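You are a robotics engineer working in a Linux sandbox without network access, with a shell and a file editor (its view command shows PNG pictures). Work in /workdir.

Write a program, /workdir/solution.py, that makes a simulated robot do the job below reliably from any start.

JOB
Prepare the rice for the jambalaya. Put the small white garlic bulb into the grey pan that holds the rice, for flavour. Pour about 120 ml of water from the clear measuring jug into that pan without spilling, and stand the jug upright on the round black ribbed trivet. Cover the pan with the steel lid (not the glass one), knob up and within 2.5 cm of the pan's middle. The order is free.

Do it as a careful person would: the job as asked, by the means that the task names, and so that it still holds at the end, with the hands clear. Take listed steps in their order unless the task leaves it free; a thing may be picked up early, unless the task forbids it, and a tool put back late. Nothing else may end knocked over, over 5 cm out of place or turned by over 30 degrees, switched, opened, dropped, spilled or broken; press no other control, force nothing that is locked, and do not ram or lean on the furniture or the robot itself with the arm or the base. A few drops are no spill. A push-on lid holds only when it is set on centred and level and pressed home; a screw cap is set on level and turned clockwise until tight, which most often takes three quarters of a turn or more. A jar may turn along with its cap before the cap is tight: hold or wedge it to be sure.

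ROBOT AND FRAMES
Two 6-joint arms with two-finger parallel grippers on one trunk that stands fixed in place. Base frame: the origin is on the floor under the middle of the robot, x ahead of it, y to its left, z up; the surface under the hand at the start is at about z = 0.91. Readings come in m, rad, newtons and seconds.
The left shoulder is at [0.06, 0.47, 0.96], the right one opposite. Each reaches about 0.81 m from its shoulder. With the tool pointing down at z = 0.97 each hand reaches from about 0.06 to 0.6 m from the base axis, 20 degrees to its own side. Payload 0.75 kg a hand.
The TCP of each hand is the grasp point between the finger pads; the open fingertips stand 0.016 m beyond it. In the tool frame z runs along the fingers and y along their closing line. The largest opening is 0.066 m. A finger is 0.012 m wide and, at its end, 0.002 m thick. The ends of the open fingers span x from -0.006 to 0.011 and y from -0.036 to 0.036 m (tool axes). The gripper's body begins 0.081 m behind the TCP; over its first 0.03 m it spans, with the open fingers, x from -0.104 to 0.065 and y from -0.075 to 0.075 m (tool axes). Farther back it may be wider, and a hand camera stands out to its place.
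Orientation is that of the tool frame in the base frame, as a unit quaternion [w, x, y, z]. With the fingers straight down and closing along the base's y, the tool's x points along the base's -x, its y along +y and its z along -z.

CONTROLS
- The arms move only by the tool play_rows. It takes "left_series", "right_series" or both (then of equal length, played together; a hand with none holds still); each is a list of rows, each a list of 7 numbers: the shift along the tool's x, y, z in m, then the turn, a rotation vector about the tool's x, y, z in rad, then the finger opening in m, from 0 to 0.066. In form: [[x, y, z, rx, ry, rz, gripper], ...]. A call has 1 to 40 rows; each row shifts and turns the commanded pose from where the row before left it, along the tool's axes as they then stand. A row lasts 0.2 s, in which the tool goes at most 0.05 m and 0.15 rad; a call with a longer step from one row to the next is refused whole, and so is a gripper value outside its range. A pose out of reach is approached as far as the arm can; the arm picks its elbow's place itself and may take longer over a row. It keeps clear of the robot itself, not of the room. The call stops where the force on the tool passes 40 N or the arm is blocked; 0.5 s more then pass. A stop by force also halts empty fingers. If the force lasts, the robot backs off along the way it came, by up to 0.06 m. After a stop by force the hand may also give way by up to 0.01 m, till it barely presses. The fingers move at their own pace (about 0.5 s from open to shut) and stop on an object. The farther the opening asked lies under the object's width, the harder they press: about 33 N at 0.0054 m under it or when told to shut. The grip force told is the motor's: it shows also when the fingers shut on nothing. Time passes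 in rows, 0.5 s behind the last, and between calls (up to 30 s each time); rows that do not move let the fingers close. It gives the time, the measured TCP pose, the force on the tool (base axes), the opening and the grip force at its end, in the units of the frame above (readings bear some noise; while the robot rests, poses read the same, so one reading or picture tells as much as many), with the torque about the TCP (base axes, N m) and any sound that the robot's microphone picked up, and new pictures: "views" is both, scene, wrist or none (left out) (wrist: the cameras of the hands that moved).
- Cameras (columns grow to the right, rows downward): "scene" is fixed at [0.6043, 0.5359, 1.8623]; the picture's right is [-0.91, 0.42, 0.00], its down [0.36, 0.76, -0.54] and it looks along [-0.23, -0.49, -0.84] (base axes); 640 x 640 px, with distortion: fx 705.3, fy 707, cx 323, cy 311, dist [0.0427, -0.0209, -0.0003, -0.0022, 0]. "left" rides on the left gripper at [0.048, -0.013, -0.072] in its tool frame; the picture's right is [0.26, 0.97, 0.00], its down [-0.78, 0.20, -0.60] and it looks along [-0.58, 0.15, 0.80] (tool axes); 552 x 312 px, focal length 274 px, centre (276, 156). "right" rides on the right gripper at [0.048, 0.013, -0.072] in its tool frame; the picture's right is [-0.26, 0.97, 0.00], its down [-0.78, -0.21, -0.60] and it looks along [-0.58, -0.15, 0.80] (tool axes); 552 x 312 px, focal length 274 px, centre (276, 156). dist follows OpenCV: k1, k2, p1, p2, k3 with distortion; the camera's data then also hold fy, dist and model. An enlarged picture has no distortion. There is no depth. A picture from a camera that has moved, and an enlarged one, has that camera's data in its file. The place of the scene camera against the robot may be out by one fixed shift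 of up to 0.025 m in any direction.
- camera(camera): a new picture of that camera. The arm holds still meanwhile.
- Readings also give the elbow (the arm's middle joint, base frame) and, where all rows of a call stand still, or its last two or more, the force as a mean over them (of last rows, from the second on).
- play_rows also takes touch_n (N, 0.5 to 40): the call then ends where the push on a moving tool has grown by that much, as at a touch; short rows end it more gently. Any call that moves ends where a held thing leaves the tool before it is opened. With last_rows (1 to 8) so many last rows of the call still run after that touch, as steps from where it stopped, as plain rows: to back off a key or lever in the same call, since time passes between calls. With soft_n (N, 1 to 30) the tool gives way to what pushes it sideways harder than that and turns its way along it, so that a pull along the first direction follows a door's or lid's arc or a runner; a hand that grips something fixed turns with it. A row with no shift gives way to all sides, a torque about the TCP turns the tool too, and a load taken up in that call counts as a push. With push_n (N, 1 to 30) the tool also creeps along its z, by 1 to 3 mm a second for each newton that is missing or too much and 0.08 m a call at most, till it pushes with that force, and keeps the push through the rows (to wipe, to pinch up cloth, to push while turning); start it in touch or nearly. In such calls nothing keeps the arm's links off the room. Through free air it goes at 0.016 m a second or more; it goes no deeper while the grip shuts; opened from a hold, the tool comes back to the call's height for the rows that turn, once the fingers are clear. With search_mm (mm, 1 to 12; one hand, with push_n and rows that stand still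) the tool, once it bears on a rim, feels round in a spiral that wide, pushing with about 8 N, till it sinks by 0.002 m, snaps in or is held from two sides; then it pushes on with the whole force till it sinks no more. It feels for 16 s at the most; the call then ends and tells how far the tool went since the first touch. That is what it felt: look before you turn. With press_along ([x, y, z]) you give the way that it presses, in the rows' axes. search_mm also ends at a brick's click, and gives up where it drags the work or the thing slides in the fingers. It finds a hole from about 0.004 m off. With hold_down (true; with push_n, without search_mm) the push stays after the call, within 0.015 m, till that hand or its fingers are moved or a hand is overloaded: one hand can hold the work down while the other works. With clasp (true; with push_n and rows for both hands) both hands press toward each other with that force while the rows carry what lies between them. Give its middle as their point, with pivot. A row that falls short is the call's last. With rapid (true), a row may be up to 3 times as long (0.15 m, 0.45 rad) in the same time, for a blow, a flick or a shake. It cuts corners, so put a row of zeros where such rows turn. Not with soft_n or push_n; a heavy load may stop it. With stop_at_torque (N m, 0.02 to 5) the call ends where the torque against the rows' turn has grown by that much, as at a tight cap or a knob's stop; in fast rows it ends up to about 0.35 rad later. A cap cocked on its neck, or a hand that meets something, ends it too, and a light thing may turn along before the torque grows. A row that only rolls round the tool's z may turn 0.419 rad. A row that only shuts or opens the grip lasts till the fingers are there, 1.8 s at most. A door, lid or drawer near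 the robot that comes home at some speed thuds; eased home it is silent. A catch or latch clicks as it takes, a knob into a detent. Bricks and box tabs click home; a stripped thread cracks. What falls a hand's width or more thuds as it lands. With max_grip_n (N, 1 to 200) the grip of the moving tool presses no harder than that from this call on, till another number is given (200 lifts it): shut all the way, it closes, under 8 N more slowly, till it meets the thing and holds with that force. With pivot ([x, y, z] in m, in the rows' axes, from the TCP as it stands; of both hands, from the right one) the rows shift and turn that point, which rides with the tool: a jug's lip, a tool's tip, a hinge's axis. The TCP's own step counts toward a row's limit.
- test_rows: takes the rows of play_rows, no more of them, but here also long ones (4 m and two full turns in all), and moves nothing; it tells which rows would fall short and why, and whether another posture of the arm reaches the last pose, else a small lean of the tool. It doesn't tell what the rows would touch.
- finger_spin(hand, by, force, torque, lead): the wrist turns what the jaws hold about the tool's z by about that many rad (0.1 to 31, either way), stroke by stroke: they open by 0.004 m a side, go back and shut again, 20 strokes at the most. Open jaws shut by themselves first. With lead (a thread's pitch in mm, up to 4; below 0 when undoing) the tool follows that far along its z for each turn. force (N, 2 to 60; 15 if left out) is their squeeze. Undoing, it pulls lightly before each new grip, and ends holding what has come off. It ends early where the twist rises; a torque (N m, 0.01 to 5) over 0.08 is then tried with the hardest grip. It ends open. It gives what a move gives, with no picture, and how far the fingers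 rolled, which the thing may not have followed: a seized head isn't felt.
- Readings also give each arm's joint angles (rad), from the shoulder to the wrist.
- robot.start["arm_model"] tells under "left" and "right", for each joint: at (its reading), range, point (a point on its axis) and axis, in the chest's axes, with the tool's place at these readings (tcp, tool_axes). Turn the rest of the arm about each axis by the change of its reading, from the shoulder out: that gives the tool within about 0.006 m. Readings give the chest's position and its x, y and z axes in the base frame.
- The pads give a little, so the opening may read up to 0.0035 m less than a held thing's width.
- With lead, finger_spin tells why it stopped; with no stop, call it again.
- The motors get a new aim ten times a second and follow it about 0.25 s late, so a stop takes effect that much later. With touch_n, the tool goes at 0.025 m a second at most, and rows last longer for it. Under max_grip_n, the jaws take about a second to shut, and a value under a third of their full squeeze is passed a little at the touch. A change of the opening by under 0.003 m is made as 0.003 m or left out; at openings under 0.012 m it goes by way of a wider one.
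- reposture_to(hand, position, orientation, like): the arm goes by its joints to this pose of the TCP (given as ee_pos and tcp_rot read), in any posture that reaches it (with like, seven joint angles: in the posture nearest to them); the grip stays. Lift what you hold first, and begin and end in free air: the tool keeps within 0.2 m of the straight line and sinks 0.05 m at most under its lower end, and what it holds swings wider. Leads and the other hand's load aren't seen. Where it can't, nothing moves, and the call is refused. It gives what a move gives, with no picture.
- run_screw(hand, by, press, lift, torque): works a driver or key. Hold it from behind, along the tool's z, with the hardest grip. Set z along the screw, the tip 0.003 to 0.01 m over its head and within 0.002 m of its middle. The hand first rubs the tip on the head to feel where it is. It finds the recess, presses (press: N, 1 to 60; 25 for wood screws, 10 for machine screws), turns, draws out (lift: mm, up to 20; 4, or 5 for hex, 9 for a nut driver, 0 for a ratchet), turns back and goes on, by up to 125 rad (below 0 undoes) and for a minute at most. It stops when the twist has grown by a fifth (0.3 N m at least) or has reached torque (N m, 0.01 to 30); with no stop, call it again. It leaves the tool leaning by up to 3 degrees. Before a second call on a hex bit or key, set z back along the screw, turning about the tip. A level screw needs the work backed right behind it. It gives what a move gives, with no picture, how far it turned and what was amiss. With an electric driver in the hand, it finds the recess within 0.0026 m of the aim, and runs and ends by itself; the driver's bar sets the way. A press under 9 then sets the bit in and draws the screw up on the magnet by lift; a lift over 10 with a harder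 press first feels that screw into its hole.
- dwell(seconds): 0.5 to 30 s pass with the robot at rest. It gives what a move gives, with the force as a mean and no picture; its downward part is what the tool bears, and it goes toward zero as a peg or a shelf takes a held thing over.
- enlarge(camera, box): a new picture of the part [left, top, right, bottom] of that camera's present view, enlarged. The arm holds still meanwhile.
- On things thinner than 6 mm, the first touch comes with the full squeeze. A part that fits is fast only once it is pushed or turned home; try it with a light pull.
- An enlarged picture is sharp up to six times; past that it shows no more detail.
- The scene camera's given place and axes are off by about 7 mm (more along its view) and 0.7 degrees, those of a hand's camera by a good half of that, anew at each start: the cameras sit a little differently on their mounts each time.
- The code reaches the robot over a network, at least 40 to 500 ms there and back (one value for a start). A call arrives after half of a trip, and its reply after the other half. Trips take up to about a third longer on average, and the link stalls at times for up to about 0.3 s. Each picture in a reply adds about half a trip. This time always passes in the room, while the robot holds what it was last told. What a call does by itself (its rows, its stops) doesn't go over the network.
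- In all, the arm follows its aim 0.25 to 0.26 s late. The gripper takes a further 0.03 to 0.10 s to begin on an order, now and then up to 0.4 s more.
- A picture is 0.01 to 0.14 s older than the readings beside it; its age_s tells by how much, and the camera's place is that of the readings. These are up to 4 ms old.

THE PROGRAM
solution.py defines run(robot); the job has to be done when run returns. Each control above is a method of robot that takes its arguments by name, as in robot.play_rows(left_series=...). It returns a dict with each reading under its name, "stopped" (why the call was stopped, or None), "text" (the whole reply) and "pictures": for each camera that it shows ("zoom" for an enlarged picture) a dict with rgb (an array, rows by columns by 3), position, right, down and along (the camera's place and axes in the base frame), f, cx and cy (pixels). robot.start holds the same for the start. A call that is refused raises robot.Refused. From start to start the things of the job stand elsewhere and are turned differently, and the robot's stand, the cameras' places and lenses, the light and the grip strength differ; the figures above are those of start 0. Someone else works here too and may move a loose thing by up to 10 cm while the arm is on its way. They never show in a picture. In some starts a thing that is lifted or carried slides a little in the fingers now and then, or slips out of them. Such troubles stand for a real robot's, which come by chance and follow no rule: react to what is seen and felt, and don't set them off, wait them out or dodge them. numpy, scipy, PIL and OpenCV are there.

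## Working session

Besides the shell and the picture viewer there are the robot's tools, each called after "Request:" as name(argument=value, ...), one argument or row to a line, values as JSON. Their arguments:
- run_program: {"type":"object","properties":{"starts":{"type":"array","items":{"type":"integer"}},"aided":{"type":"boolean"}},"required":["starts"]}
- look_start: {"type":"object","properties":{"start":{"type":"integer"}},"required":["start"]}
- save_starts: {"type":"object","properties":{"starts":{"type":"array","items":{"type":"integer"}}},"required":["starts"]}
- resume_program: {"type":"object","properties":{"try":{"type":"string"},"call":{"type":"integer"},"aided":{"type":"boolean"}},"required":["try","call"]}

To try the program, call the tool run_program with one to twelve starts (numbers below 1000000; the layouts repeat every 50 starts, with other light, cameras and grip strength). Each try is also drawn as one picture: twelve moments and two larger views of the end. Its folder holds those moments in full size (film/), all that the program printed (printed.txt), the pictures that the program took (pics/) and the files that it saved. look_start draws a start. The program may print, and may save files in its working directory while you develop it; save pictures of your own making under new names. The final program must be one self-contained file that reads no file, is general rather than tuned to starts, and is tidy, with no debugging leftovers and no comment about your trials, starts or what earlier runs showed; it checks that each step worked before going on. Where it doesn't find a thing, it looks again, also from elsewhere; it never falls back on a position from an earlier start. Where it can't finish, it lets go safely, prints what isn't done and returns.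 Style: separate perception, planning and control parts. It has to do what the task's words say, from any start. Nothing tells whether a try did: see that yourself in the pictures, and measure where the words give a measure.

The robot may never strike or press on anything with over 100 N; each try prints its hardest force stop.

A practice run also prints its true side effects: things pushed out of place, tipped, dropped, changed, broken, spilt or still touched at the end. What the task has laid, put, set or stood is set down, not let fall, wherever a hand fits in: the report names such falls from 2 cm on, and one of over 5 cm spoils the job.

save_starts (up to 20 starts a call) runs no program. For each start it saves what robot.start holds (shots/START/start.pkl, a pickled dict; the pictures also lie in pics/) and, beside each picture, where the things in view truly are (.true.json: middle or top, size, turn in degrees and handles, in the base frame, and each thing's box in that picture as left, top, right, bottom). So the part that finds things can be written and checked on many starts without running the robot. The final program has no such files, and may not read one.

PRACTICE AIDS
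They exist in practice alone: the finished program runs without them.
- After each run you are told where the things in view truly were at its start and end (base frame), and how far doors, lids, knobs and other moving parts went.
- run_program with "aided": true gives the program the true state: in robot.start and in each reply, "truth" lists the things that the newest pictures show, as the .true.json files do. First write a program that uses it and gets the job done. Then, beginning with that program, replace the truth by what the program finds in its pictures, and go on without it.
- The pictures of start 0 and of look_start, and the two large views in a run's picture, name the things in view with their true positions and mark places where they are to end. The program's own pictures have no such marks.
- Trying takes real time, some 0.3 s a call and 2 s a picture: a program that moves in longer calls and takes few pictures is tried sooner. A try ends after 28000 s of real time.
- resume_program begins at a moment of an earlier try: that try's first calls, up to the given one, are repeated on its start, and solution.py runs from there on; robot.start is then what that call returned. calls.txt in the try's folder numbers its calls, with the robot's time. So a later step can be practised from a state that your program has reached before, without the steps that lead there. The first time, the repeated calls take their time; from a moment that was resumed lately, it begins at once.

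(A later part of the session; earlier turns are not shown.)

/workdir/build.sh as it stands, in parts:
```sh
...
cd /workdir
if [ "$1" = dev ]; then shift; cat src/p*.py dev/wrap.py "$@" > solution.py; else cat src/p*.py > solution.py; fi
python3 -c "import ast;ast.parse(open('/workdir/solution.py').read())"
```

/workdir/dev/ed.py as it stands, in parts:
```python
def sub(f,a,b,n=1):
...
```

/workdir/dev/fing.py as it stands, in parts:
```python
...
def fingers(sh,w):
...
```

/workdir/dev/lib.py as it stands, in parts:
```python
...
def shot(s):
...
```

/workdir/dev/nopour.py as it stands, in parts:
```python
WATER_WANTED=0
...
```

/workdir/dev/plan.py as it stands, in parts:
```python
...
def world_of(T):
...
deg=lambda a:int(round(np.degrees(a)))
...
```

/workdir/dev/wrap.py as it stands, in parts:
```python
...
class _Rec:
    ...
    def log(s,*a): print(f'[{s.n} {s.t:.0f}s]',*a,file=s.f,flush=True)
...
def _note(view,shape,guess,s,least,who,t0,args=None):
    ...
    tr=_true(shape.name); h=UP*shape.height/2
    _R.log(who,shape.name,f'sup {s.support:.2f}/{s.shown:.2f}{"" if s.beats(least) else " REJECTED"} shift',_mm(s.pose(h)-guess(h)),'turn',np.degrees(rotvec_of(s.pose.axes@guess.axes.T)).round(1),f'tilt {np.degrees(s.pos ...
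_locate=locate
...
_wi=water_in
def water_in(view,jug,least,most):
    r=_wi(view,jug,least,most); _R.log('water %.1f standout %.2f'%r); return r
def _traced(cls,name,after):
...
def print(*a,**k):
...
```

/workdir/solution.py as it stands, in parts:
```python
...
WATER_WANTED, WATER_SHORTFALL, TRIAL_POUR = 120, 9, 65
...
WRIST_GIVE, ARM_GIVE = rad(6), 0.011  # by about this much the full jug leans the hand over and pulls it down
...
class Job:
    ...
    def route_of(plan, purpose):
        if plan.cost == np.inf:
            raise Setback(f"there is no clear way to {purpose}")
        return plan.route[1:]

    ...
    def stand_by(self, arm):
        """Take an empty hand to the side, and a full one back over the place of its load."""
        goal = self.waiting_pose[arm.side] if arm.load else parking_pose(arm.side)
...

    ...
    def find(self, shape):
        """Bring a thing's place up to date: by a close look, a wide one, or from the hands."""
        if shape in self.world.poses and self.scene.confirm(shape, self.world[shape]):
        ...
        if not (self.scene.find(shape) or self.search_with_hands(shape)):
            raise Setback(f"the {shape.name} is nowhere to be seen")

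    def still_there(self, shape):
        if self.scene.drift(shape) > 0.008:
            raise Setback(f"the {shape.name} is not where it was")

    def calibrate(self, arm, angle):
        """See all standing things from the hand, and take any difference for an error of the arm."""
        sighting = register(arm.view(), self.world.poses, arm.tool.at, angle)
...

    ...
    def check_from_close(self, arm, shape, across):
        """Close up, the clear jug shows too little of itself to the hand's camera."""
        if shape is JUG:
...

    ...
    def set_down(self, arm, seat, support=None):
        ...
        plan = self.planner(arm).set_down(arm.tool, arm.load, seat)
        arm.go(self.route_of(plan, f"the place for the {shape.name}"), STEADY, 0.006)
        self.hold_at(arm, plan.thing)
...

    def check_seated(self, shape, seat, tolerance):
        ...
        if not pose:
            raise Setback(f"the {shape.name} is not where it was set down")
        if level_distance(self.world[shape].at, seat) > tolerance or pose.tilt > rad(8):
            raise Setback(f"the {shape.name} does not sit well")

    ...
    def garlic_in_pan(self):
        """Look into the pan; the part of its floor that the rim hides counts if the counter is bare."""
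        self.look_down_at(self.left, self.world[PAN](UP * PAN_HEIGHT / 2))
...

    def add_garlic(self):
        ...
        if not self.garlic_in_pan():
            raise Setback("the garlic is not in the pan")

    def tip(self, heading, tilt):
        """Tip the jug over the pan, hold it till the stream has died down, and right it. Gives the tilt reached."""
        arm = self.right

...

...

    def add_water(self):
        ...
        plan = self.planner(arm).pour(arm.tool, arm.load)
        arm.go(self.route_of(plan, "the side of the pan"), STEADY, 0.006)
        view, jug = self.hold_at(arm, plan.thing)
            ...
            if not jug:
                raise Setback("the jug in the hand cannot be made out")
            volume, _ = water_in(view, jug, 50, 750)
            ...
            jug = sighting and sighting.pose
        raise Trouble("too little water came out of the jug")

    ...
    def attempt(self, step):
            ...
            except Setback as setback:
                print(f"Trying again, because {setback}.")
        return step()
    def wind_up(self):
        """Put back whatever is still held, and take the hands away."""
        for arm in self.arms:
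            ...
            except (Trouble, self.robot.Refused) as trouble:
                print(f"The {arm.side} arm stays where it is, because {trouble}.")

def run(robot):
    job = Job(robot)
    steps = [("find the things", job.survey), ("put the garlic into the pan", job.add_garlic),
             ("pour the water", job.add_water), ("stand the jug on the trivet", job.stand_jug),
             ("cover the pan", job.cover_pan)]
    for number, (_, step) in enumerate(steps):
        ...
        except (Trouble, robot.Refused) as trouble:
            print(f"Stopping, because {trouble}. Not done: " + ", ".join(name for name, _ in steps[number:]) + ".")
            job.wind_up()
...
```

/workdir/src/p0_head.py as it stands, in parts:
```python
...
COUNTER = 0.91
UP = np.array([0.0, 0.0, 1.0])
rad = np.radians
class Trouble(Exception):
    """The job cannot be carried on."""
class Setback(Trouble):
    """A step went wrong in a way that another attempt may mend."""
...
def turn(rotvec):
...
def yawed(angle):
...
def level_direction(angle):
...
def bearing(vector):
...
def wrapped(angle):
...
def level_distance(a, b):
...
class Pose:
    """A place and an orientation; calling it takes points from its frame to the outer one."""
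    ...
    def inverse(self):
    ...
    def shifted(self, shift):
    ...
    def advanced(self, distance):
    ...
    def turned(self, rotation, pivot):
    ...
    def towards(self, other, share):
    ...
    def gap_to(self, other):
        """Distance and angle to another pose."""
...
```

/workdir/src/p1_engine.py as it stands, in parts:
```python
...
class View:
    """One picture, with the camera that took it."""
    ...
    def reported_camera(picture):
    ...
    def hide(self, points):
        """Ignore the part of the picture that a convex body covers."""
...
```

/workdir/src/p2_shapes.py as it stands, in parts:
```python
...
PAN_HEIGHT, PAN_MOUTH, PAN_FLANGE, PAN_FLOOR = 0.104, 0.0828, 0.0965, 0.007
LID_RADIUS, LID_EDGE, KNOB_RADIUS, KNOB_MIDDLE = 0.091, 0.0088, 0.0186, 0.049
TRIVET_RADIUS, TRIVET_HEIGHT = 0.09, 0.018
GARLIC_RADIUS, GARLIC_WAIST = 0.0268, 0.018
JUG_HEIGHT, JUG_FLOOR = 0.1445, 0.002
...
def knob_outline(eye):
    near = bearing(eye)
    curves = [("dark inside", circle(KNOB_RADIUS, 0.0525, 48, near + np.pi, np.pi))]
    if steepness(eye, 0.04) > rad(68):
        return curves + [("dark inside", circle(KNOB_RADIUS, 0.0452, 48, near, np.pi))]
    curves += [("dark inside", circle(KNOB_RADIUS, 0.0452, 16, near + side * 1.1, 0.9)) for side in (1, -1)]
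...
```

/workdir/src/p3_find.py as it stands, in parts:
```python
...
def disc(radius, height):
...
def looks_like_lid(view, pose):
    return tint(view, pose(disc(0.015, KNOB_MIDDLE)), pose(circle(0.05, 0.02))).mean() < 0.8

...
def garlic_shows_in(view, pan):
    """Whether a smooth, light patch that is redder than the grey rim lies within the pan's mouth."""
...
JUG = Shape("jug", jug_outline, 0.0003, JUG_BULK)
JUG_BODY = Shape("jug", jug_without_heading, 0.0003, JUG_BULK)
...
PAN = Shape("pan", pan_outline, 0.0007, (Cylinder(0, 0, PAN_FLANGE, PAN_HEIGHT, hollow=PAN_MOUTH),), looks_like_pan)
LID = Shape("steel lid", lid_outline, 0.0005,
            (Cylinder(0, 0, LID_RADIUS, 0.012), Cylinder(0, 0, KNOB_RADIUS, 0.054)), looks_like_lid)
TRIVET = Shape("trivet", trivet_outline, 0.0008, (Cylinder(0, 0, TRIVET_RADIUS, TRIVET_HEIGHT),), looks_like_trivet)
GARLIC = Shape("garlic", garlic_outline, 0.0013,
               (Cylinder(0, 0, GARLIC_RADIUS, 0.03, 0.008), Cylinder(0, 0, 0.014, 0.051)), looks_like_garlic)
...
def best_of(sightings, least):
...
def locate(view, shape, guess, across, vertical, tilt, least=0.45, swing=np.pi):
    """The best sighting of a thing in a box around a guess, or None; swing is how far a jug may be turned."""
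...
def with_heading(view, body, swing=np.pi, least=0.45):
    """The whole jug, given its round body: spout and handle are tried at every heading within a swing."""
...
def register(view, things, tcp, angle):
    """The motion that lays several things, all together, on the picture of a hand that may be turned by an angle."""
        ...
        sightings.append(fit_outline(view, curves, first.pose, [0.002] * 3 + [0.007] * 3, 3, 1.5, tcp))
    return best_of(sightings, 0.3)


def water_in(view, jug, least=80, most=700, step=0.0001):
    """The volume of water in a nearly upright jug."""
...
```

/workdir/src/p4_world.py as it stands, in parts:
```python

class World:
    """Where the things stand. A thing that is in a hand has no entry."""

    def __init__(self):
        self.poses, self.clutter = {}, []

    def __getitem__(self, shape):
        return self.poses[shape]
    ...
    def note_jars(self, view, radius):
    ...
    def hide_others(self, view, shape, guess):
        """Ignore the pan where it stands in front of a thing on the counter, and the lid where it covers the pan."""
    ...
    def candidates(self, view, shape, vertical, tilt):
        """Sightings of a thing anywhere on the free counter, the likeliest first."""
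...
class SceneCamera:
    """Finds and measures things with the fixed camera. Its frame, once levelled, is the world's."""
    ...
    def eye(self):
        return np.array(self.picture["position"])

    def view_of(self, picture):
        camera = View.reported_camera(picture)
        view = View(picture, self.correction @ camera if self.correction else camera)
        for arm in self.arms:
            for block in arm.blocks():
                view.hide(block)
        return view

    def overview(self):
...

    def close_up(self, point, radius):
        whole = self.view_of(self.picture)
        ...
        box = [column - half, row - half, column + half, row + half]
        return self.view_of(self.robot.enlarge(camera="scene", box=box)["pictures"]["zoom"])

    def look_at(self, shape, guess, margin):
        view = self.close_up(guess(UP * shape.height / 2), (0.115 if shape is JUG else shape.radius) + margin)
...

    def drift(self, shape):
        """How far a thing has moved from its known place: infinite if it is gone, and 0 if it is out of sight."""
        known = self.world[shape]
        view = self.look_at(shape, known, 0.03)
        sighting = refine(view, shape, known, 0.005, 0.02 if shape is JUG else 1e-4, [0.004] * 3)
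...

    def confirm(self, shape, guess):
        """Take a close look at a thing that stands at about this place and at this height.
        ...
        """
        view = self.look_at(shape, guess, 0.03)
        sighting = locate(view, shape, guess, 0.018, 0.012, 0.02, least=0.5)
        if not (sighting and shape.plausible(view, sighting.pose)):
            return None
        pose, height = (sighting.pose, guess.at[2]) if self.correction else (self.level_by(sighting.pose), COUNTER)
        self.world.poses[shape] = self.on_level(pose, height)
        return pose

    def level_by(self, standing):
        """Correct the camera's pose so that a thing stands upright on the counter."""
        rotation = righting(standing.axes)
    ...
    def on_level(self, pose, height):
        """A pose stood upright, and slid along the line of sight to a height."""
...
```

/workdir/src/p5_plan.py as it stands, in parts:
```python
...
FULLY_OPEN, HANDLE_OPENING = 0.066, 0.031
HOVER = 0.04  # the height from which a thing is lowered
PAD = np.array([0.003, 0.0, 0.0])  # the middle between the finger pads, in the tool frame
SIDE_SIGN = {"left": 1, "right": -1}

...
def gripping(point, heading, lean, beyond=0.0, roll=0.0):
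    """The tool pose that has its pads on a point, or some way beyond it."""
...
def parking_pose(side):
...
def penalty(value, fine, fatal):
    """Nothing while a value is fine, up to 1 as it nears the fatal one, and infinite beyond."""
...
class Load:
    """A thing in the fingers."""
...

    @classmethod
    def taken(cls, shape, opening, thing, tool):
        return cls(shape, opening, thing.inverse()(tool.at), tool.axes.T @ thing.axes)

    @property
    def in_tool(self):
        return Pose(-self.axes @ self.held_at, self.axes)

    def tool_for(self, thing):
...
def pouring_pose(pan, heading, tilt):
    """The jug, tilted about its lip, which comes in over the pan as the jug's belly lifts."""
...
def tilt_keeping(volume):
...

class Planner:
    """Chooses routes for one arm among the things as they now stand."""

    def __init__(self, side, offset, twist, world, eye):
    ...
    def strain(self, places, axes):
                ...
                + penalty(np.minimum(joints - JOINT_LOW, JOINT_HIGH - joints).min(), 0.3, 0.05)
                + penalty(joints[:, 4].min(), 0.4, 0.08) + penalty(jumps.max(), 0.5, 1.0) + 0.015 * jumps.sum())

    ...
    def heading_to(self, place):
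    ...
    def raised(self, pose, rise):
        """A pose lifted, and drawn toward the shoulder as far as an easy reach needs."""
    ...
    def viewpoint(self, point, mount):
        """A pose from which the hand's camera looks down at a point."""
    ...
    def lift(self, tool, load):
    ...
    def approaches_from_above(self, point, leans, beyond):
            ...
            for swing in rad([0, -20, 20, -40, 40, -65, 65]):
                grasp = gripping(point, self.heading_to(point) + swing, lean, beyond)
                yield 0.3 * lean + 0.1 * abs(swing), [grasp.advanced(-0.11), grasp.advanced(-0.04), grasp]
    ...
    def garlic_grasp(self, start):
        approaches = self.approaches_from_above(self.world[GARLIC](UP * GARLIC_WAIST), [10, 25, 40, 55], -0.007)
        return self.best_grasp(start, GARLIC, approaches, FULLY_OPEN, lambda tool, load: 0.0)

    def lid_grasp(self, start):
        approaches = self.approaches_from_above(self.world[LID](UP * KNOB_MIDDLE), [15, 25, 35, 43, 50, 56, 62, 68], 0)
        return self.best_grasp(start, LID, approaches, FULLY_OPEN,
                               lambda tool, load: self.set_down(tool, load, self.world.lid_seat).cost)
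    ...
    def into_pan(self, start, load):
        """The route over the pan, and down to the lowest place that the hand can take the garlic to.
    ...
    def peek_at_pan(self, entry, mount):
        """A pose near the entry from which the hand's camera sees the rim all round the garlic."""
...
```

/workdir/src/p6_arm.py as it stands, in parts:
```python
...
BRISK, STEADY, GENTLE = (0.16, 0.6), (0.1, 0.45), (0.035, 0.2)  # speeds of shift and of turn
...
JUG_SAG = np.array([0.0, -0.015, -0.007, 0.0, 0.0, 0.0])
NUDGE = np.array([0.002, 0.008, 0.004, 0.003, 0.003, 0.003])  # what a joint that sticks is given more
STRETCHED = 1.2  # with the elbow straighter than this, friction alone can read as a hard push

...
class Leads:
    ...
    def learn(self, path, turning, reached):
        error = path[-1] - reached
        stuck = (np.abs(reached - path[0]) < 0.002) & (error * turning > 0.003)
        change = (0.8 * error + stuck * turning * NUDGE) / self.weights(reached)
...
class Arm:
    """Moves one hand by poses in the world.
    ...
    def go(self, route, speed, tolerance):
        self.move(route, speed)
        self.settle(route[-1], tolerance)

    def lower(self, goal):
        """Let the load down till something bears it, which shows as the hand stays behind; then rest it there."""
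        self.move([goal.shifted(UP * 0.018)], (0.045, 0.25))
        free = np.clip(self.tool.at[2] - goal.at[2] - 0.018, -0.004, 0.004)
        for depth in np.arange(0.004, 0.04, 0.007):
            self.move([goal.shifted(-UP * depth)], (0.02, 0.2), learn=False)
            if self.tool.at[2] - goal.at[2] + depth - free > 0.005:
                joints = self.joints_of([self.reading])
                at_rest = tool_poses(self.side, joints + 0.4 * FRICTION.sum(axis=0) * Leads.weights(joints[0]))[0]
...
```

```bash
cd /workdir; cat > /tmp/e.py <<'E'
exec(open('/workdir/dev/ed.py').read())
# ---- p4
sub('src/p4_world.py','''    def view_of(self, picture):
        camera = View.reported_camera(picture)
        view = View(picture, self.correction @ camera if self.correction else camera)
        for arm in self.arms:
            for block in arm.blocks():
                view.hide(block)
        return view
''','''    def view_of(self, picture, depth=np.inf):
        """A picture without those parts of the arms that are nearer than a depth."""
        camera = View.reported_camera(picture)
        view = View(picture, self.correction @ camera if self.correction else camera)
        for arm in self.arms:
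            for block in arm.blocks():
                if np.linalg.norm(block - self.eye, axis=1).min() < depth:
                    view.hide(block)
        return view
''')
sub('src/p4_world.py','''        return np.array(self.picture["position"])
''','''        reported = np.array(self.picture["position"])
        return self.correction(reported) if self.correction else reported
''')
sub('src/p4_world.py','def close_up(self, point, radius):','def close_up(self, point, radius, depth=np.inf):')
sub('src/p4_world.py','["pictures"]["zoom"])','["pictures"]["zoom"], depth)')
s=open('/workdir/src/p4_world.py').read()
a=s.index('    def look_at'); b=s.index('    def drift')
s=s[:a]+'''    def look_at(self, shape, guess):
        middle = guess(UP * shape.height / 2)
        if shape is JUG:
            view = self.close_up(middle, 0.145, np.linalg.norm(guess(UP * JUG_HEIGHT) - self.eye))
        else:
            view = self.close_up(middle, shape.radius + 0.03)
        self.world.hide_others(view, shape, guess)
        for arm in self.arms:
            if arm.load and arm.load.shape not in (shape, JUG):
                view.hide(arm.held(arm.load.shape.hull))
        return view

    def sight_held(self, shape, expected):
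        """A view of a thing in a hand, and its sighting; it may have slid or turned in the fingers."""
        view = self.look_at(shape, expected)
        sightings = [locate(view, shape, expected, 0.022, 0.018, 0.045, swing=0.25)]
        if not (sightings[0] and sightings[0].snugness > CLEARLY_SEEN):
            sightings.append(locate(view, shape, expected, 0.045, 0.045, 0.1, swing=0.4))
        return view, best_of(filter(None, sightings), 0.45)

'''+s[b:]
open('/workdir/src/p4_world.py','w').write(s)
sub('src/p4_world.py','self.look_at(shape, known, 0.03)','self.look_at(shape, known)')
sub('src/p4_world.py','''    def confirm(self, shape, guess):''','''    def confirm(self, shape, guess, least=0.5):''')
sub('src/p4_world.py','''        view = self.look_at(shape, guess, 0.03)
        sighting = locate(view, shape, guess, 0.018, 0.012, 0.02, least=0.5)
''','''        view = self.look_at(shape, guess)
        sighting = locate(view, shape, guess, 0.028, 0.012, 0.02, least)
''')
sub('src/p4_world.py','''        self.world.poses[shape] = self.on_level(pose, height)
        return pose
''','''        self.world.poses[shape] = self.on_level(pose, height)
        if shape is JUG and sighting.snugness > CLEARLY_SEEN:
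            self.world.water = water_in(view, pose)
        return pose
''')
sub('src/p4_world.py','''        self.poses, self.clutter = {}, []
''','''        self.poses, self.clutter = {}, []
        self.water = None  # in the jug, when it last stood and was clearly seen
''')
sub('src/p4_world.py','''

class World:''','''

CLEARLY_SEEN = 0.55  # a fit that is this snug is good enough to read the jug's scale by


class World:''')
# ---- p5
sub('src/p5_plan.py','''    @classmethod
    def taken(cls, shape, opening, thing, tool):
        return''','''    @classmethod
    def taken(cls, shape, opening, thing, tool):
        """The jug turns in the grip till its handle lies flat on the pads, and its weight bends the wrist."""
        if shape is JUG:
            thing = thing.turned(yawed(wrapped(2 * (bearing(tool.axes[:, 1]) - thing.yaw)) / 2), tool.at)
            thing = thing.turned(turn(WRIST_GIVE * np.cross(UP, tool.axes[:, 2] - thing.axes[:, 0])), tool.at)
        return''')
sub('src/p5_plan.py','''HOVER = 0.04''','''WRIST_GIVE = rad(3.5)
HOVER = 0.04''')
sub('src/p5_plan.py','''

class Planner:''','''

class Dosing:
    """Chooses the tilt for each round of pouring from what the rounds before it have given."""

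    def __init__(self, volume):
        self.at_first = self.volume = volume
        self.last_tilt, self.tilt_error = None, None

    @property
    def poured(self):
        return self.at_first - self.volume

    @property
    def missing(self):
        return WATER_WANTED - self.poured

    def note(self, volume):
        if self.last_tilt and self.volume - volume > 12:
            self.tilt_error = tilt_keeping(volume) - self.last_tilt
        elif self.last_tilt and self.tilt_error is not None:
            self.tilt_error = min(self.tilt_error, tilt_keeping(volume) - self.last_tilt)
        self.volume = volume

    def next_tilt(self):
        if self.tilt_error is not None:
            return tilt_keeping(self.volume - self.missing) - self.tilt_error
        if self.last_tilt:
            return self.last_tilt + rad(2.5)
        return tilt_keeping(self.volume - min(self.missing, TRIAL_POUR)) - rad(1)


class Planner:''')
sub('src/p5_plan.py','''SIDE_SIGN = {''','''WATER_WANTED, TRIAL_POUR = 120, 65
SIDE_SIGN = {''')
sub('src/p5_plan.py','''                grasp = gripping(point, self.heading_to(point) + swing, lean, beyond)''','''                grasp = gripping(point, self.heading_to(point) + swing, lean, beyond(lean))''')
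sub('src/p5_plan.py','''        approaches = self.approaches_from_above(self.world[GARLIC](UP * GARLIC_WAIST), [10, 25, 40, 55], -0.007)
''','''        waist = self.world[GARLIC](UP * GARLIC_WAIST)
        approaches = self.approaches_from_above(waist, [10, 25, 40, 55], lambda lean: -0.007)
''')
sub('src/p5_plan.py','''        approaches = self.approaches_from_above(self.world[LID](UP * KNOB_MIDDLE), [15, 25, 35, 43, 50, 56, 62, 68], 0)
''','''        """The fingers take the knob as deep as the lid's dome lets them."""
        knob, leans = self.world[LID](UP * KNOB_UNDERSIDE), [15, 25, 35, 43, 50, 56, 62, 68]
        approaches = self.approaches_from_above(knob, leans, lambda lean: 0.007 * np.sin(lean) ** 2)
''')
sub('src/p2_shapes.py','LID_RADIUS, LID_EDGE, KNOB_RADIUS, KNOB_MIDDLE = 0.091, 0.0088, 0.0186, 0.049','LID_RADIUS, LID_EDGE, KNOB_RADIUS, KNOB_UNDERSIDE, KNOB_TOP = 0.091, 0.0088, 0.0186, 0.0452, 0.0525')
sub('src/p2_shapes.py','KNOB_RADIUS, 0.0525,','KNOB_RADIUS, KNOB_TOP,')
sub('src/p2_shapes.py','KNOB_RADIUS, 0.0452,','KNOB_RADIUS, KNOB_UNDERSIDE,',0)
sub('src/p3_find.py','disc(0.015, KNOB_MIDDLE)','disc(0.015, KNOB_TOP - 0.003)')
sub('src/p5_plan.py','penalty(joints[:, 4].min(), 0.4, 0.08)','2 * penalty(joints[:, 4].min(), 0.5, 0.15)')
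# ---- p6
sub('src/p6_arm.py','''        error = path[-1] - reached
''','''        """With the wrist nearly straight, roll and spin do the same, and only their sum tells anything."""
        error = wrapped(path[-1] - reached)
        doubtful = error[3] / (1 + (np.sin(reached[4]) / 0.3) ** 2)
        error = wrapped(error + doubtful * np.array([0, 0, 0, -1, 0, np.cos(reached[4])]))
''')
sub('src/p6_arm.py','''        self.settle(route[-1], tolerance)

''','''        self.settle(route[-1], tolerance)
        distance, angle = self.tool.gap_to(route[-1])
        if distance > 0.02 + tolerance or angle > rad(9):
            raise Setback(f"the {self.side} hand did not get where it was sent")

''')
sub('src/p6_arm.py','''        self.move([goal.shifted(UP * 0.018)], (0.045, 0.25))
        free = np.clip(self.tool.at[2] - goal.at[2] - 0.018, -0.004, 0.004)
''','''        self.move([goal.shifted(UP * 0.018)], (0.045, 0.25), learn=False)
        free = self.tool.at[2] - goal.at[2] - 0.018
''')
sub('src/p6_arm.py','''            if self.tool.at[2] - goal.at[2] + depth - free > 0.005:
''','''            if level_distance(self.tool.at, goal.at) > 0.025 or self.tool.gap_to(goal)[1] > rad(9):
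                raise Setback(f"the {self.side} hand strayed on its way down")
            if self.tool.at[2] - goal.at[2] + depth - free > 0.005:
''')
sub('src/p6_arm.py','STRETCHED = 1.2  # with the elbow straighter than this, friction alone can read as a hard push','STRETCHED = 1.2  # an elbow angle; when it is straighter, friction alone can read as a hard push')
E
python /tmp/e.py
cat > src/p7_job.py <<'E'


# ======================================================================================
# The job
# ======================================================================================

ATTEMPTS = 5
CLOSE_ENOUGH, TOO_LITTLE = 9, 22  # by how much the water may fall short while pouring, and at the end
GRIPS = {GARLIC: (Planner.garlic_grasp, FULLY_OPEN, 0.03), LID: (Planner.lid_grasp, FULLY_OPEN, 0.015),
         JUG: (Planner.jug_grasp, HANDLE_OPENING, 0.003)}  # the plan, the opening and the least width of a hold


class Job:
    def __init__(self, robot):
        self.robot, self.world = robot, World()
        self.left, self.right = self.arms = Arm(robot, "left"), Arm(robot, "right")
        self.scene = SceneCamera(robot, self.world, self.arms)
        self.world_shift = np.zeros(3)  # of the world against the robot's own frame
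        self.twist_over_pan = np.eye(3)
        self.taken_from, self.waiting_pose, self.dosing = {}, {}, None

    def planner(self, arm):
        return Planner(arm.side, arm.offset, arm.twist, self.world, self.scene.eye)

    @staticmethod
    def route_of(plan, purpose):
        if plan.cost == np.inf:
            raise Setback(f"there is no clear way to {purpose}")
        return plan.route[1:]

    # ---- getting about

    def travel(self, arm, goal):
        arm.move(self.planner(arm).travel(arm.tool, goal).route[1:], BRISK)

    def carry(self, arm, goal):
        plan = self.planner(arm).carry(arm.tool, goal, arm.load)
        arm.go(self.route_of(plan, f"carry the {arm.load.shape.name}"), STEADY, 0.006)

    def stand_by(self, arm):
        """Take an empty hand to the side, and a full one back over the place of its load."""
        goal = self.waiting_pose[arm.side] if arm.load else parking_pose(arm.side)
        if arm.tool.gap_to(goal)[0] > 0.07:
            (self.carry if arm.load else self.travel)(arm, goal)

    def look_down_at(self, arm, point):
        self.travel(arm, self.planner(arm).viewpoint(point, arm.mount))

    # ---- looking

    def search_with_hands(self, shape):
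        for x, y in [(0.42, 0.15), (0.42, -0.2), (0.42, 0.38), (0.42, -0.4), (0.62, 0.2), (0.62, -0.25)]:
            arm = self.left if y > 0 else self.right
            if arm.load:
                continue
            self.look_down_at(arm, np.array([x, y, COUNTER]))
            view = arm.view()
            self.stand_by(arm)
            found = self.world.candidates(view, JUG_BODY if shape is JUG else shape, 0.025, 0.04)
            sighting = found[0] if found and found[0].merit > 0.62 else None
            if sighting and shape is JUG:
                sighting = with_heading(view, sighting.pose)
            if sighting:
                self.world.poses[shape] = Pose(sighting.pose.at * [1, 1, 0] + UP * COUNTER, yawed(sighting.pose.yaw))
                self.scene.confirm(shape, self.world[shape])
                return True
        return False

    def find(self, shape):
        """Bring a thing's place up to date: by a close look, a wide one, or from the hands."""
        if shape in self.world.poses and self.scene.confirm(shape, self.world[shape], 0.4):
            return
        for arm in self.arms:
            self.stand_by(arm)
        if not (self.scene.find(shape) or self.search_with_hands(shape)):
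            raise Setback(f"the {shape.name} is nowhere to be seen")

    def still_there(self, shape):
        if self.scene.drift(shape) > 0.008:
            raise Setback(f"the {shape.name} is not where it was")

    def calibrate(self, arm, angle):
        """See all standing things from the hand, and take any difference for an error of the arm."""
        sighting = register(arm.view(), self.world.poses, arm.tool.at, angle)
        if sighting and level_distance(sighting.pose(arm.tool.at), arm.tool.at) < 0.035:
            arm.correct_to(sighting.pose.inverse() @ arm.tool)

    def home_in(self, arm, shape, across, tilt=0.002):
        """See one thing from the hand, and take the difference for an error of the arm."""
        known, view = self.world[shape], arm.view()
        self.world.hide_others(view, shape, known)
        sighting = locate(view, shape, known, across, min(across, 0.025), tilt, least=0.35)
        if sighting:
            arm.correct_to(known @ sighting.pose.inverse() @ arm.tool)
        else:
            self.still_there(shape)

    def measure_load(self, arm):
        """Correct the arm and the hold by how the scene camera sees the held thing; gives view and sighting."""
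        load = arm.load
        view, sighting = self.scene.sight_held(load.shape, arm.held)
        if sighting:
            drop = (arm.tool.at - sighting.pose(load.held_at))[2]
            load.held_at = load.held_at + UP * max(drop - 0.01, 0.0)
            arm.correct_to(Pose(sighting.pose(load.held_at), arm.tool.axes))
            load.axes = arm.tool.axes.T @ sighting.pose.axes
        return view, sighting

    # ---- picking up

    def check_from_close(self, arm, shape, across):
        """Close up, the clear jug shows too little of itself to the hand's camera."""
        if shape is JUG:
            self.still_there(shape)
        else:
            self.home_in(arm, shape, across)

    def approach(self, arm, shape):
        """Look at a thing from above, choose a grasp and go to its start; gives the three poses of the way in."""
        self.find(shape)
        arm.offset, arm.opening = self.world_shift, FULLY_OPEN
        arm.twist = self.twist_over_pan if arm is self.left else np.eye(3)
        self.look_down_at(arm, self.world[shape](UP * shape.height / 2))
        if shape is GARLIC:
            self.home_in(arm, shape, 0.045)
        else:
            self.calibrate(arm, rad(8))
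        choose_grasp = GRIPS[shape][0]
        *way, standoff, near, grasp = self.route_of(choose_grasp(self.planner(arm), arm.tool), f"the {shape.name}")
        arm.go([*way, standoff], BRISK, 0.005)
        if shape is LID:
            self.calibrate(arm, rad(4))
        self.check_from_close(arm, shape, 0.022)
        return standoff, near, grasp

    def close_in(self, arm, shape, near, grasp):
        _, opening, thinnest = GRIPS[shape]
        arm.opening = min(opening + 0.012, FULLY_OPEN)
        arm.go([near], STEADY, 0.003)
        self.check_from_close(arm, shape, 0.014)
        arm.go([near.towards(grasp, 0.42)], GENTLE, 0.003)
        arm.opening = opening
        arm.go([grasp], GENTLE, 0.003)
        self.check_from_close(arm, shape, 0.01)
        arm.settle(grasp, 0.004)
        arm.grip(Load.taken(shape, opening, self.world[shape], arm.tool), thinnest)

    def try_hold(self, arm):
        """Lift the load a little. The grip on the knob narrows when that slides toward the fingers' edge."""
        shape = arm.load.shape
        _, free, self.waiting_pose[arm.side] = self.planner(arm).lift(arm.tool, arm.load)
        if shape is JUG:
            arm.leads.edges = arm.leads.edges + JUG_SAG
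        arm.move([free.towards(self.waiting_pose[arm.side], 0.2)], GENTLE)
        if shape is LID and arm.grip_width - arm.width > 0.0015:
            raise Setback(f"the {shape.name} slides in the fingers")

    def pick(self, arm, shape):
        standoff, near, grasp = self.approach(arm, shape)
        try:
            self.close_in(arm, shape, near, grasp)
            self.try_hold(arm)
        except Setback:
            if arm.load:
                arm.lower(grasp)
                arm.release()
            arm.set_fingers(GRIPS[shape][1])
            arm.move([near, standoff], STEADY)
            raise
        self.taken_from[shape] = self.world.poses.pop(shape).at
        if shape is JUG:
            self.measure_load(arm)

    # ---- setting down

    def hold_at(self, arm, pose_for):
        """Bring the held thing, as the scene camera sees it, to the pose that goes with its present heading."""
        for _ in range(3):
            self.measure_load(arm)
            goal = pose_for(arm.held.yaw)
            distance, angle = arm.held.gap_to(goal)
            if distance > 0.004 or angle > rad(1.5):
                arm.go([arm.load.tool_for(goal)], GENTLE, 0.003)
            if distance < 0.015 and angle < rad(4):
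                break
        return goal

    def set_down(self, arm, seat, support=None):
        shape = arm.load.shape
        plan = self.planner(arm).set_down(arm.tool, arm.load, seat)
        arm.go(self.route_of(plan, f"the place for the {shape.name}"), STEADY, 0.006)
        seated = self.hold_at(arm, lambda heading: Pose(seat + UP * HOVER, yawed(heading))).shifted(-UP * HOVER)
        hover = arm.tool
        try:
            if support:
                self.still_there(support)
            arm.lower(arm.load.tool_for(seated))
            if support:
                self.still_there(support)
        except Setback:
            arm.move([hover], GENTLE)
            raise
        arm.release()
        self.world.poses[shape] = seated
        arm.move([arm.tool.advanced(-0.06)], (0.05, 0.2))
        self.stand_by(arm)

    def check_seated(self, shape, seat, tolerance):
        pose = self.scene.confirm(shape, self.world[shape], 0.4)
        if not pose:
            raise Setback(f"the {shape.name} is not where it was set down")
        if level_distance(self.world[shape].at, seat) > tolerance or pose.tilt > rad(8):
            raise Setback(f"the {shape.name} does not sit well")

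    # ---- pouring

    def water_in_hand(self):
        """The water in the held jug. While that is hard to make out, the jug is shown in other places."""
        arm, readings = self.right, []
        for place in (None, self.planner(arm).raised(arm.tool, 0.035), self.waiting_pose[arm.side]):
            if place:
                self.carry(arm, place)
            view, sighting = self.scene.sight_held(JUG, arm.held)
            if sighting:
                readings.append((sighting.snugness, water_in(view, sighting.pose)))
                if sighting.snugness > CLEARLY_SEEN:
                    break
        if not readings:
            raise Setback("the jug in the hand cannot be made out")
        return max(readings)[1]

    def tip(self, heading, tilt):
        """Tip the jug over the pan, hold it till the stream has died down, and right it. Gives the tilt reached."""
        arm = self.right

        def sweep(end):
            tilts = np.linspace(arm.held.tilt, end, int(abs(end - arm.held.tilt) / rad(4)) + 2)[1:]
            return [arm.load.tool_for(pouring_pose(self.world[PAN], heading, each)) for each in tilts]

        try:
            brimming = sweep(min(tilt_keeping(self.dosing.volume), tilt) - rad(9))
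            arm.go(brimming, (0.07, rad(13)), 0.008)
            self.still_there(PAN)
            arm.move(sweep(tilt - rad(1.5)), (0.03, rad(4)))
            arm.move(sweep(tilt), (0.03, rad(3)), rest=12)
            return arm.held.tilt
        finally:
            if arm.load:
                arm.move(sweep(0.0), (0.07, rad(14)), rest=4)

    def pour(self):
        """Pour in rounds; the water's level shows what each has given, and so how far to tip the jug next."""
        arm = self.right
        self.find(PAN)
        arm.go(self.route_of(self.planner(arm).pour(arm.tool, arm.load), "the side of the pan"), STEADY, 0.006)
        upright = self.hold_at(arm, lambda heading: pouring_pose(self.world[PAN], heading, 0.0))
        for _ in range(6):
            volume = self.water_in_hand()
            self.dosing = self.dosing or Dosing(volume)
            self.dosing.note(volume)
            if self.dosing.missing < CLOSE_ENOUGH:
                return
            if arm.held.gap_to(upright)[0] > 0.025:
                self.carry(arm, arm.load.tool_for(upright))
            tilt, self.dosing.last_tilt = self.dosing.next_tilt(), None
            self.dosing.last_tilt = self.tip(upright.yaw, tilt)
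        raise Trouble("too little water came out of the jug")

    # ---- the steps

    def survey(self):
        """Find everything, then learn from a look into the pan how the world lies against the robot."""
        for arm in self.arms:
            self.stand_by(arm)
        for shape in (PAN, LID, TRIVET, JUG, GARLIC):
            self.find(shape)
        self.world.note_jars(self.scene.view_of(self.scene.picture), 0.027)
        self.world.note_jars(self.right.view(), 0.04)
        self.look_down_at(self.left, self.world[PAN](UP * PAN_HEIGHT / 2))
        self.home_in(self.left, PAN, 0.075, 0.07)
        self.calibrate(self.left, rad(6))
        self.still_there(PAN)
        self.world_shift, self.twist_over_pan = self.left.offset, self.left.twist

    def garlic_in_pan(self):
        """Look into the pan; the part of its floor that the rim hides counts if the counter is bare."""
        self.look_down_at(self.left, self.world[PAN](UP * PAN_HEIGHT / 2))
        self.calibrate(self.left, rad(6))
        inside = garlic_shows_in(self.left.view(), self.world[PAN])
        self.stand_by(self.left)
        return inside or not self.scene.find(GARLIC)

    def add_garlic(self):
        arm = self.left
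        if not arm.load:
            if GARLIC in self.taken_from and GARLIC not in self.world.poses and self.garlic_in_pan():
                return
            self.pick(arm, GARLIC)
        self.find(PAN)
        arm.offset, arm.twist = self.world_shift, self.twist_over_pan
        *way, entry, _ = self.route_of(self.planner(arm).into_pan(arm.tool, arm.load), "the pan")
        arm.go([*way, self.planner(arm).peek_at_pan(entry, arm.mount)], (0.12, 0.6), 0.012)
        self.calibrate(arm, rad(6))
        *way, entry, bottom = self.route_of(self.planner(arm).into_pan(arm.tool, arm.load), "the pan")
        arm.go([*way, entry], STEADY, 0.005)
        self.still_there(PAN)
        try:
            arm.go([entry.towards(bottom, 0.3)], STEADY, 0.004)
            self.still_there(PAN)
            arm.lower(bottom)
            self.still_there(PAN)
            arm.release()
        finally:
            arm.move([entry.shifted(UP * 0.015)], (0.05, 0.3))
        if not self.garlic_in_pan():
            raise Setback("the garlic is not in the pan")

    def add_water(self):
        """Pour, stand the jug on the trivet, and read its scale once more as it stands."""
        if not self.right.load:
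            self.pick(self.right, JUG)
        if not self.dosing or self.dosing.missing >= CLOSE_ENOUGH:
            self.pour()
        self.find(TRIVET)
        self.set_down(self.right, self.world.jug_seat, TRIVET)
        self.world.water = self.dosing.volume
        self.check_seated(JUG, self.world.jug_seat, 0.035)
        print(f"Water poured into the pan: {self.dosing.at_first - self.world.water:.0f} ml")
        if self.world.water - self.dosing.volume + self.dosing.missing > TOO_LITTLE:
            self.dosing.volume, self.dosing.last_tilt, self.dosing.tilt_error = self.world.water, None, None
            raise Setback("too little water is in the pan")

    def cover_pan(self):
        if not self.left.load:
            self.pick(self.left, LID)
        self.find(PAN)
        self.set_down(self.left, self.world.lid_seat, PAN)
        self.check_seated(LID, self.world.lid_seat, 0.015)

    def attempt(self, step):
        for _ in range(ATTEMPTS - 1):
            try:
                return step()
            except Setback as setback:
                print(f"Trying again, because {setback}.")
        return step()

    def wind_up(self):
        """Put back whatever is still held, and take the hands away."""
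        for arm in self.arms:
            try:
                if arm.load:
                    self.set_down(arm, self.taken_from[arm.load.shape])
                self.stand_by(arm)
            except (Trouble, self.robot.Refused) as trouble:
                print(f"The {arm.side} arm stays where it is, because {trouble}.")


def run(robot):
    job = Job(robot)
    steps = [("find the things", job.survey), ("put the garlic into the pan", job.add_garlic),
             ("pour the water and stand the jug on the trivet", job.add_water), ("cover the pan", job.cover_pan)]
    for number, (_, step) in enumerate(steps):
        try:
            job.attempt(step)
        except (Trouble, robot.Refused) as trouble:
            print(f"Stopping, because {trouble}. Not done: " + ", ".join(name for name, _ in steps[number:]) + ".")
            job.wind_up()
            return
    print("Done.")
E
cat > /tmp/e.py <<'E'
exec(open('/workdir/dev/ed.py').read())
sub('src/p3_find.py','''    return best_of(sightings, 0.3)


def water_in''','''    best = best_of(sightings, 0.45)
    return best if best and best.shown > 0.25 else None


def water_in''')
sub('dev/wrap.py','''def water_in(view,jug,least,most):
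    r=_wi(view,jug,least,most); _R.log('water %.1f standout %.2f'%r); return r''','''def water_in(view,jug,**k):
    r=_wi(view,jug,**k)
    if 'step' not in k: _R.log('water %.1f keeps at %.2f'%(r,np.degrees(tilt_keeping(r))))
    return r''')
sub('dev/wrap.py',"f'sup {s.support:.2f}/{s.shown:.2f}{","f'sup {s.support:.2f}/{s.snugness:.2f}/{s.shown:.2f}{")
E
python /tmp/e.py; echo "ATTEMPTS=3" > dev/few.py; ./build.sh dev dev/few.py; (python dev/plan.py lj 0 25 > /tmp/p1.txt & python dev/plan.py lj 25 50 > /tmp/p2.txt; wait); cat /tmp/p1.txt /tmp/p2.txt
```

```text
0: L 0.9 h-62 l56 J yaw -111 2.5 h-15 l57 pour -60 0.7 hid 0.22 triv -48 0.1 2.5s
1: L 0.7 h-43 l43 J yaw -178 1.2 h81 l83 pour -156 0.6 hid 0.51 triv 156 0.0 8.3s
2: L 0.7 h-63 l50 J yaw 177 1.5 h81 l83 pour 180 0.4 hid 0.30 triv 144 0.1 7.1s
3: L 1.0 h-40 l56 J yaw 98 1.1 h-3 l57 pour 156 0.5 hid 0.27 triv 96 0.1 7.9s
4: L 0.6 h-39 l43 J yaw -90 1.5 h6 l57 pour -84 0.3 hid 0.23 triv -108 0.1 3.8s
5: L 0.6 h-46 l43 J yaw -143 0.6 h-244 l69 pour -168 0.3 hid 0.19 triv 156 0.1 6.6s
6: L 0.6 h-18 l43 J yaw 77 1.3 h-24 l63 pour 156 0.5 hid 0.23 triv 108 0.3 6.2s
7: L 1.0 h-16 l50 J yaw -82 4.4 h14 l57 pour -48 0.4 hid 0.22 triv -48 0.1 4.0s
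8: L 0.6 h-10 l43 J yaw -77 2.0 h24 l83 pour -72 0.8 hid 0.36 triv -96 0.3 4.9s
9: L 0.5 h-17 l35 J yaw 85 1.1 h-16 l57 pour 156 0.5 hid 0.29 triv 96 0.1 5.3s
10: L 0.9 h-31 l50 J yaw -85 4.9 h11 l57 pour -60 0.8 hid 0.38 triv -48 0.2 3.6s
11: L 1.1 h-55 l56 J yaw -1 inf 3.1s
12: L 1.8 h4 l62 J yaw -129 1.1 h-28 l69 pour -96 0.5 hid 0.25 triv -108 0.0 4.6s
13: L 1.0 h-70 l56 J yaw -112 1.1 h-11 l57 pour -60 0.4 hid 0.25 triv -60 0.1 4.2s
14: L 0.5 h-5 l35 J yaw -115 1.3 h-14 l63 pour -84 0.5 hid 0.25 triv -120 0.0 4.6s
15: L 3.3 h-45 l68 J yaw 107 1.0 h6 l57 pour 156 0.4 hid 0.28 triv 144 0.1 5.2s
16: L 0.9 h-31 l56 J yaw 99 1.2 h-2 l57 pour 156 0.6 hid 0.34 triv 156 0.1 6.6s
17: L 1.4 h1 l56 J yaw -92 1.7 h4 l69 pour -96 0.6 hid 0.37 triv -108 0.0 3.4s
18: L 0.7 h-36 l50 J yaw 89 2.1 h-12 l63 pour 156 1.5 hid 0.24 triv 96 0.2 6.0s
19: L 1.0 h-16 l50 J yaw -70 0.8 h31 l57 pour -60 0.4 hid 0.20 triv -60 0.0 6.4s
20: L 0.7 h-60 l56 J yaw -90 1.7 h6 l57 pour -60 0.4 hid 0.18 triv -48 0.1 5.3s
21: L 0.5 h-21 l35 J yaw -76 4.9 h30 l57 pour -84 0.6 hid 0.41 triv -108 0.0 5.1s
22: L 1.1 h-58 l56 J yaw -177 0.9 h82 l69 pour 180 0.5 hid 0.36 triv 156 0.1 8.1s
23: L 1.0 h-21 l50 J yaw -40 1.2 h61 l57 pour -84 0.7 hid 0.51 triv -108 0.0 7.2s
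24: L 0.6 h-39 l43 J yaw -100 3.0 h-4 l57 pour -96 0.7 hid 0.31 triv -132 0.0 5.0s
25: L 1.0 h-14 l50 J yaw 109 1.0 h8 l57 pour 156 0.4 hid 0.21 triv 144 0.1 5.1s
26: L 3.4 h-50 l68 J yaw -137 1.1 h-36 l57 pour -108 0.3 hid 0.23 triv -132 0.0 1.9s
27: L 1.7 h-58 l62 J yaw 71 5.2 h-25 l76 pour 144 2.3 hid 0.17 triv 108 2.1 3.5s
28: L 0.9 h-40 l56 J yaw -103 1.4 h-2 l69 pour -84 0.5 hid 0.30 triv -120 0.0 5.5s
29: L 0.7 h-58 l56 J yaw 163 1.8 h67 l69 pour -168 0.5 hid 0.19 triv 156 0.1 4.7s
30: L 0.6 h-34 l43 J yaw 149 5.7 h43 l69 pour 156 2.1 hid 0.32 triv 84 0.2 3.8s
31: L 1.2 h-40 l56 J yaw -82 3.0 h24 l63 pour -108 0.8 hid 0.43 triv -132 0.0 3.4s
32: L 0.6 h-12 l43 J yaw -8 1.3 h-267 l57 pour -48 0.8 hid 0.67 triv -48 0.1 6.8s
33: L 0.6 h-43 l50 J yaw -70 1.1 h36 l63 pour -96 0.4 hid 0.16 triv -120 0.0 4.5s
34: L 1.0 h-37 l56 J yaw -89 2.7 h7 l57 pour -60 0.8 hid 0.21 triv -36 0.2 3.1s
35: L 1.0 h-35 l50 J yaw -38 0.8 h63 l57 pour -48 0.4 hid 0.26 triv -60 0.0 3.3s
36: L 1.1 h-42 l56 J yaw 47 2.7 h-49 l57 pour 144 0.4 hid 0.20 triv 96 0.1 2.7s
37: L 0.5 h-8 l35 J yaw 122 1.3 h21 l57 pour 156 0.6 hid 0.33 triv 108 0.2 6.8s
38: L 0.7 h-42 l50 J yaw -101 1.2 h0 l57 pour -84 0.6 hid 0.40 triv -108 0.0 6.4s
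39: L 1.0 h-22 l50 J yaw 126 1.2 h25 l57 pour 156 0.4 hid 0.28 triv 96 0.1 5.9s
40: L 0.7 h-61 l56 J yaw -87 1.3 h9 l63 pour -96 0.3 hid 0.22 triv -120 0.0 5.5s
41: L 1.0 h-40 l56 J yaw -60 1.1 h41 l63 pour -48 0.5 hid 0.22 triv -48 0.1 4.5s
42: L 0.8 h-36 l56 J yaw 137 1.6 h31 l57 pour 168 0.5 hid 0.30 triv 156 0.1 4.7s
43: L 0.5 h-12 l35 J yaw 99 1.4 h-2 l63 pour 156 0.7 hid 0.29 triv 84 0.2 5.9s
44: L 1.0 h-58 l56 J yaw -130 1.9 h-29 l76 pour -96 0.6 hid 0.40 triv -120 0.0 7.1s
45: L 0.7 h-36 l50 J yaw -84 1.3 h17 l57 pour -60 0.5 hid 0.22 triv -48 0.0 3.2s
46: L 1.0 h-25 l50 J yaw -68 0.8 h33 l57 pour -48 0.3 hid 0.21 triv -48 0.0 4.2s
47: L 0.8 h-45 l56 J yaw 175 1.0 h79 l69 pour -156 0.3 hid 0.19 triv 156 0.1 5.9s
48: L 0.7 h-49 l56 J yaw -3 3.1 h-262 l69 pour -60 2.4 hid 0.45 triv -48 0.2 7.5s
49: L 0.8 h-56 l56 J yaw -61 1.1 h40 l63 pour -60 0.6 hid 0.22 triv -48 0.1 7.6s
```

```bash
cd /workdir; cat > dev/pert.py <<'E'
__name__='x'
exec(open('/workdir/dev/plan.py').read())
for s in range(int(sys.argv[2]),int(sys.argv[3])):
    o=f'{s}:'
    for k in range(4):
        rng=np.random.default_rng(s*10+k); d,T=shot(s); w=world_of(T); eye=np.array(d['pictures']['scene']['position'])
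        sh={'j':JUG,'l':LID,'g':GARLIC}[sys.argv[1]]
        if k>=2:
            for _ in range(50):
                p=w[sh].at+0.09*level_direction(rng.uniform(0,6.28))
                if all(level_distance(p,q.at)>o2.radius+sh.radius+0.02 for o2,q in w.poses.items() if o2 is not sh) and all(level_distance(p,[c.x,c.y])>c.radius+sh.radius+0.02 for c in w.clutter) and p[0]>0.32: w.poses[sh]=Pose(p,w[sh].axes); break
        side='right' if sh is JUG else 'left'
        P=Planner(side,rng.normal(0,0.004,3),turn(rng.normal(0,rad(2.2),3)),w,eye)
        p={'j':P.jug_grasp,'l':P.lid_grasp,'g':P.garlic_grasp}[sys.argv[1]](parking_pose(side)); o+=f' {p.cost:.1f}'
    print(o,'yaw',deg(w[JUG].yaw),flush=True)
E
nohup python dev/pert.py j 0 50 > /tmp/pj.txt 2>&1 &
```

```text
(no output)
```

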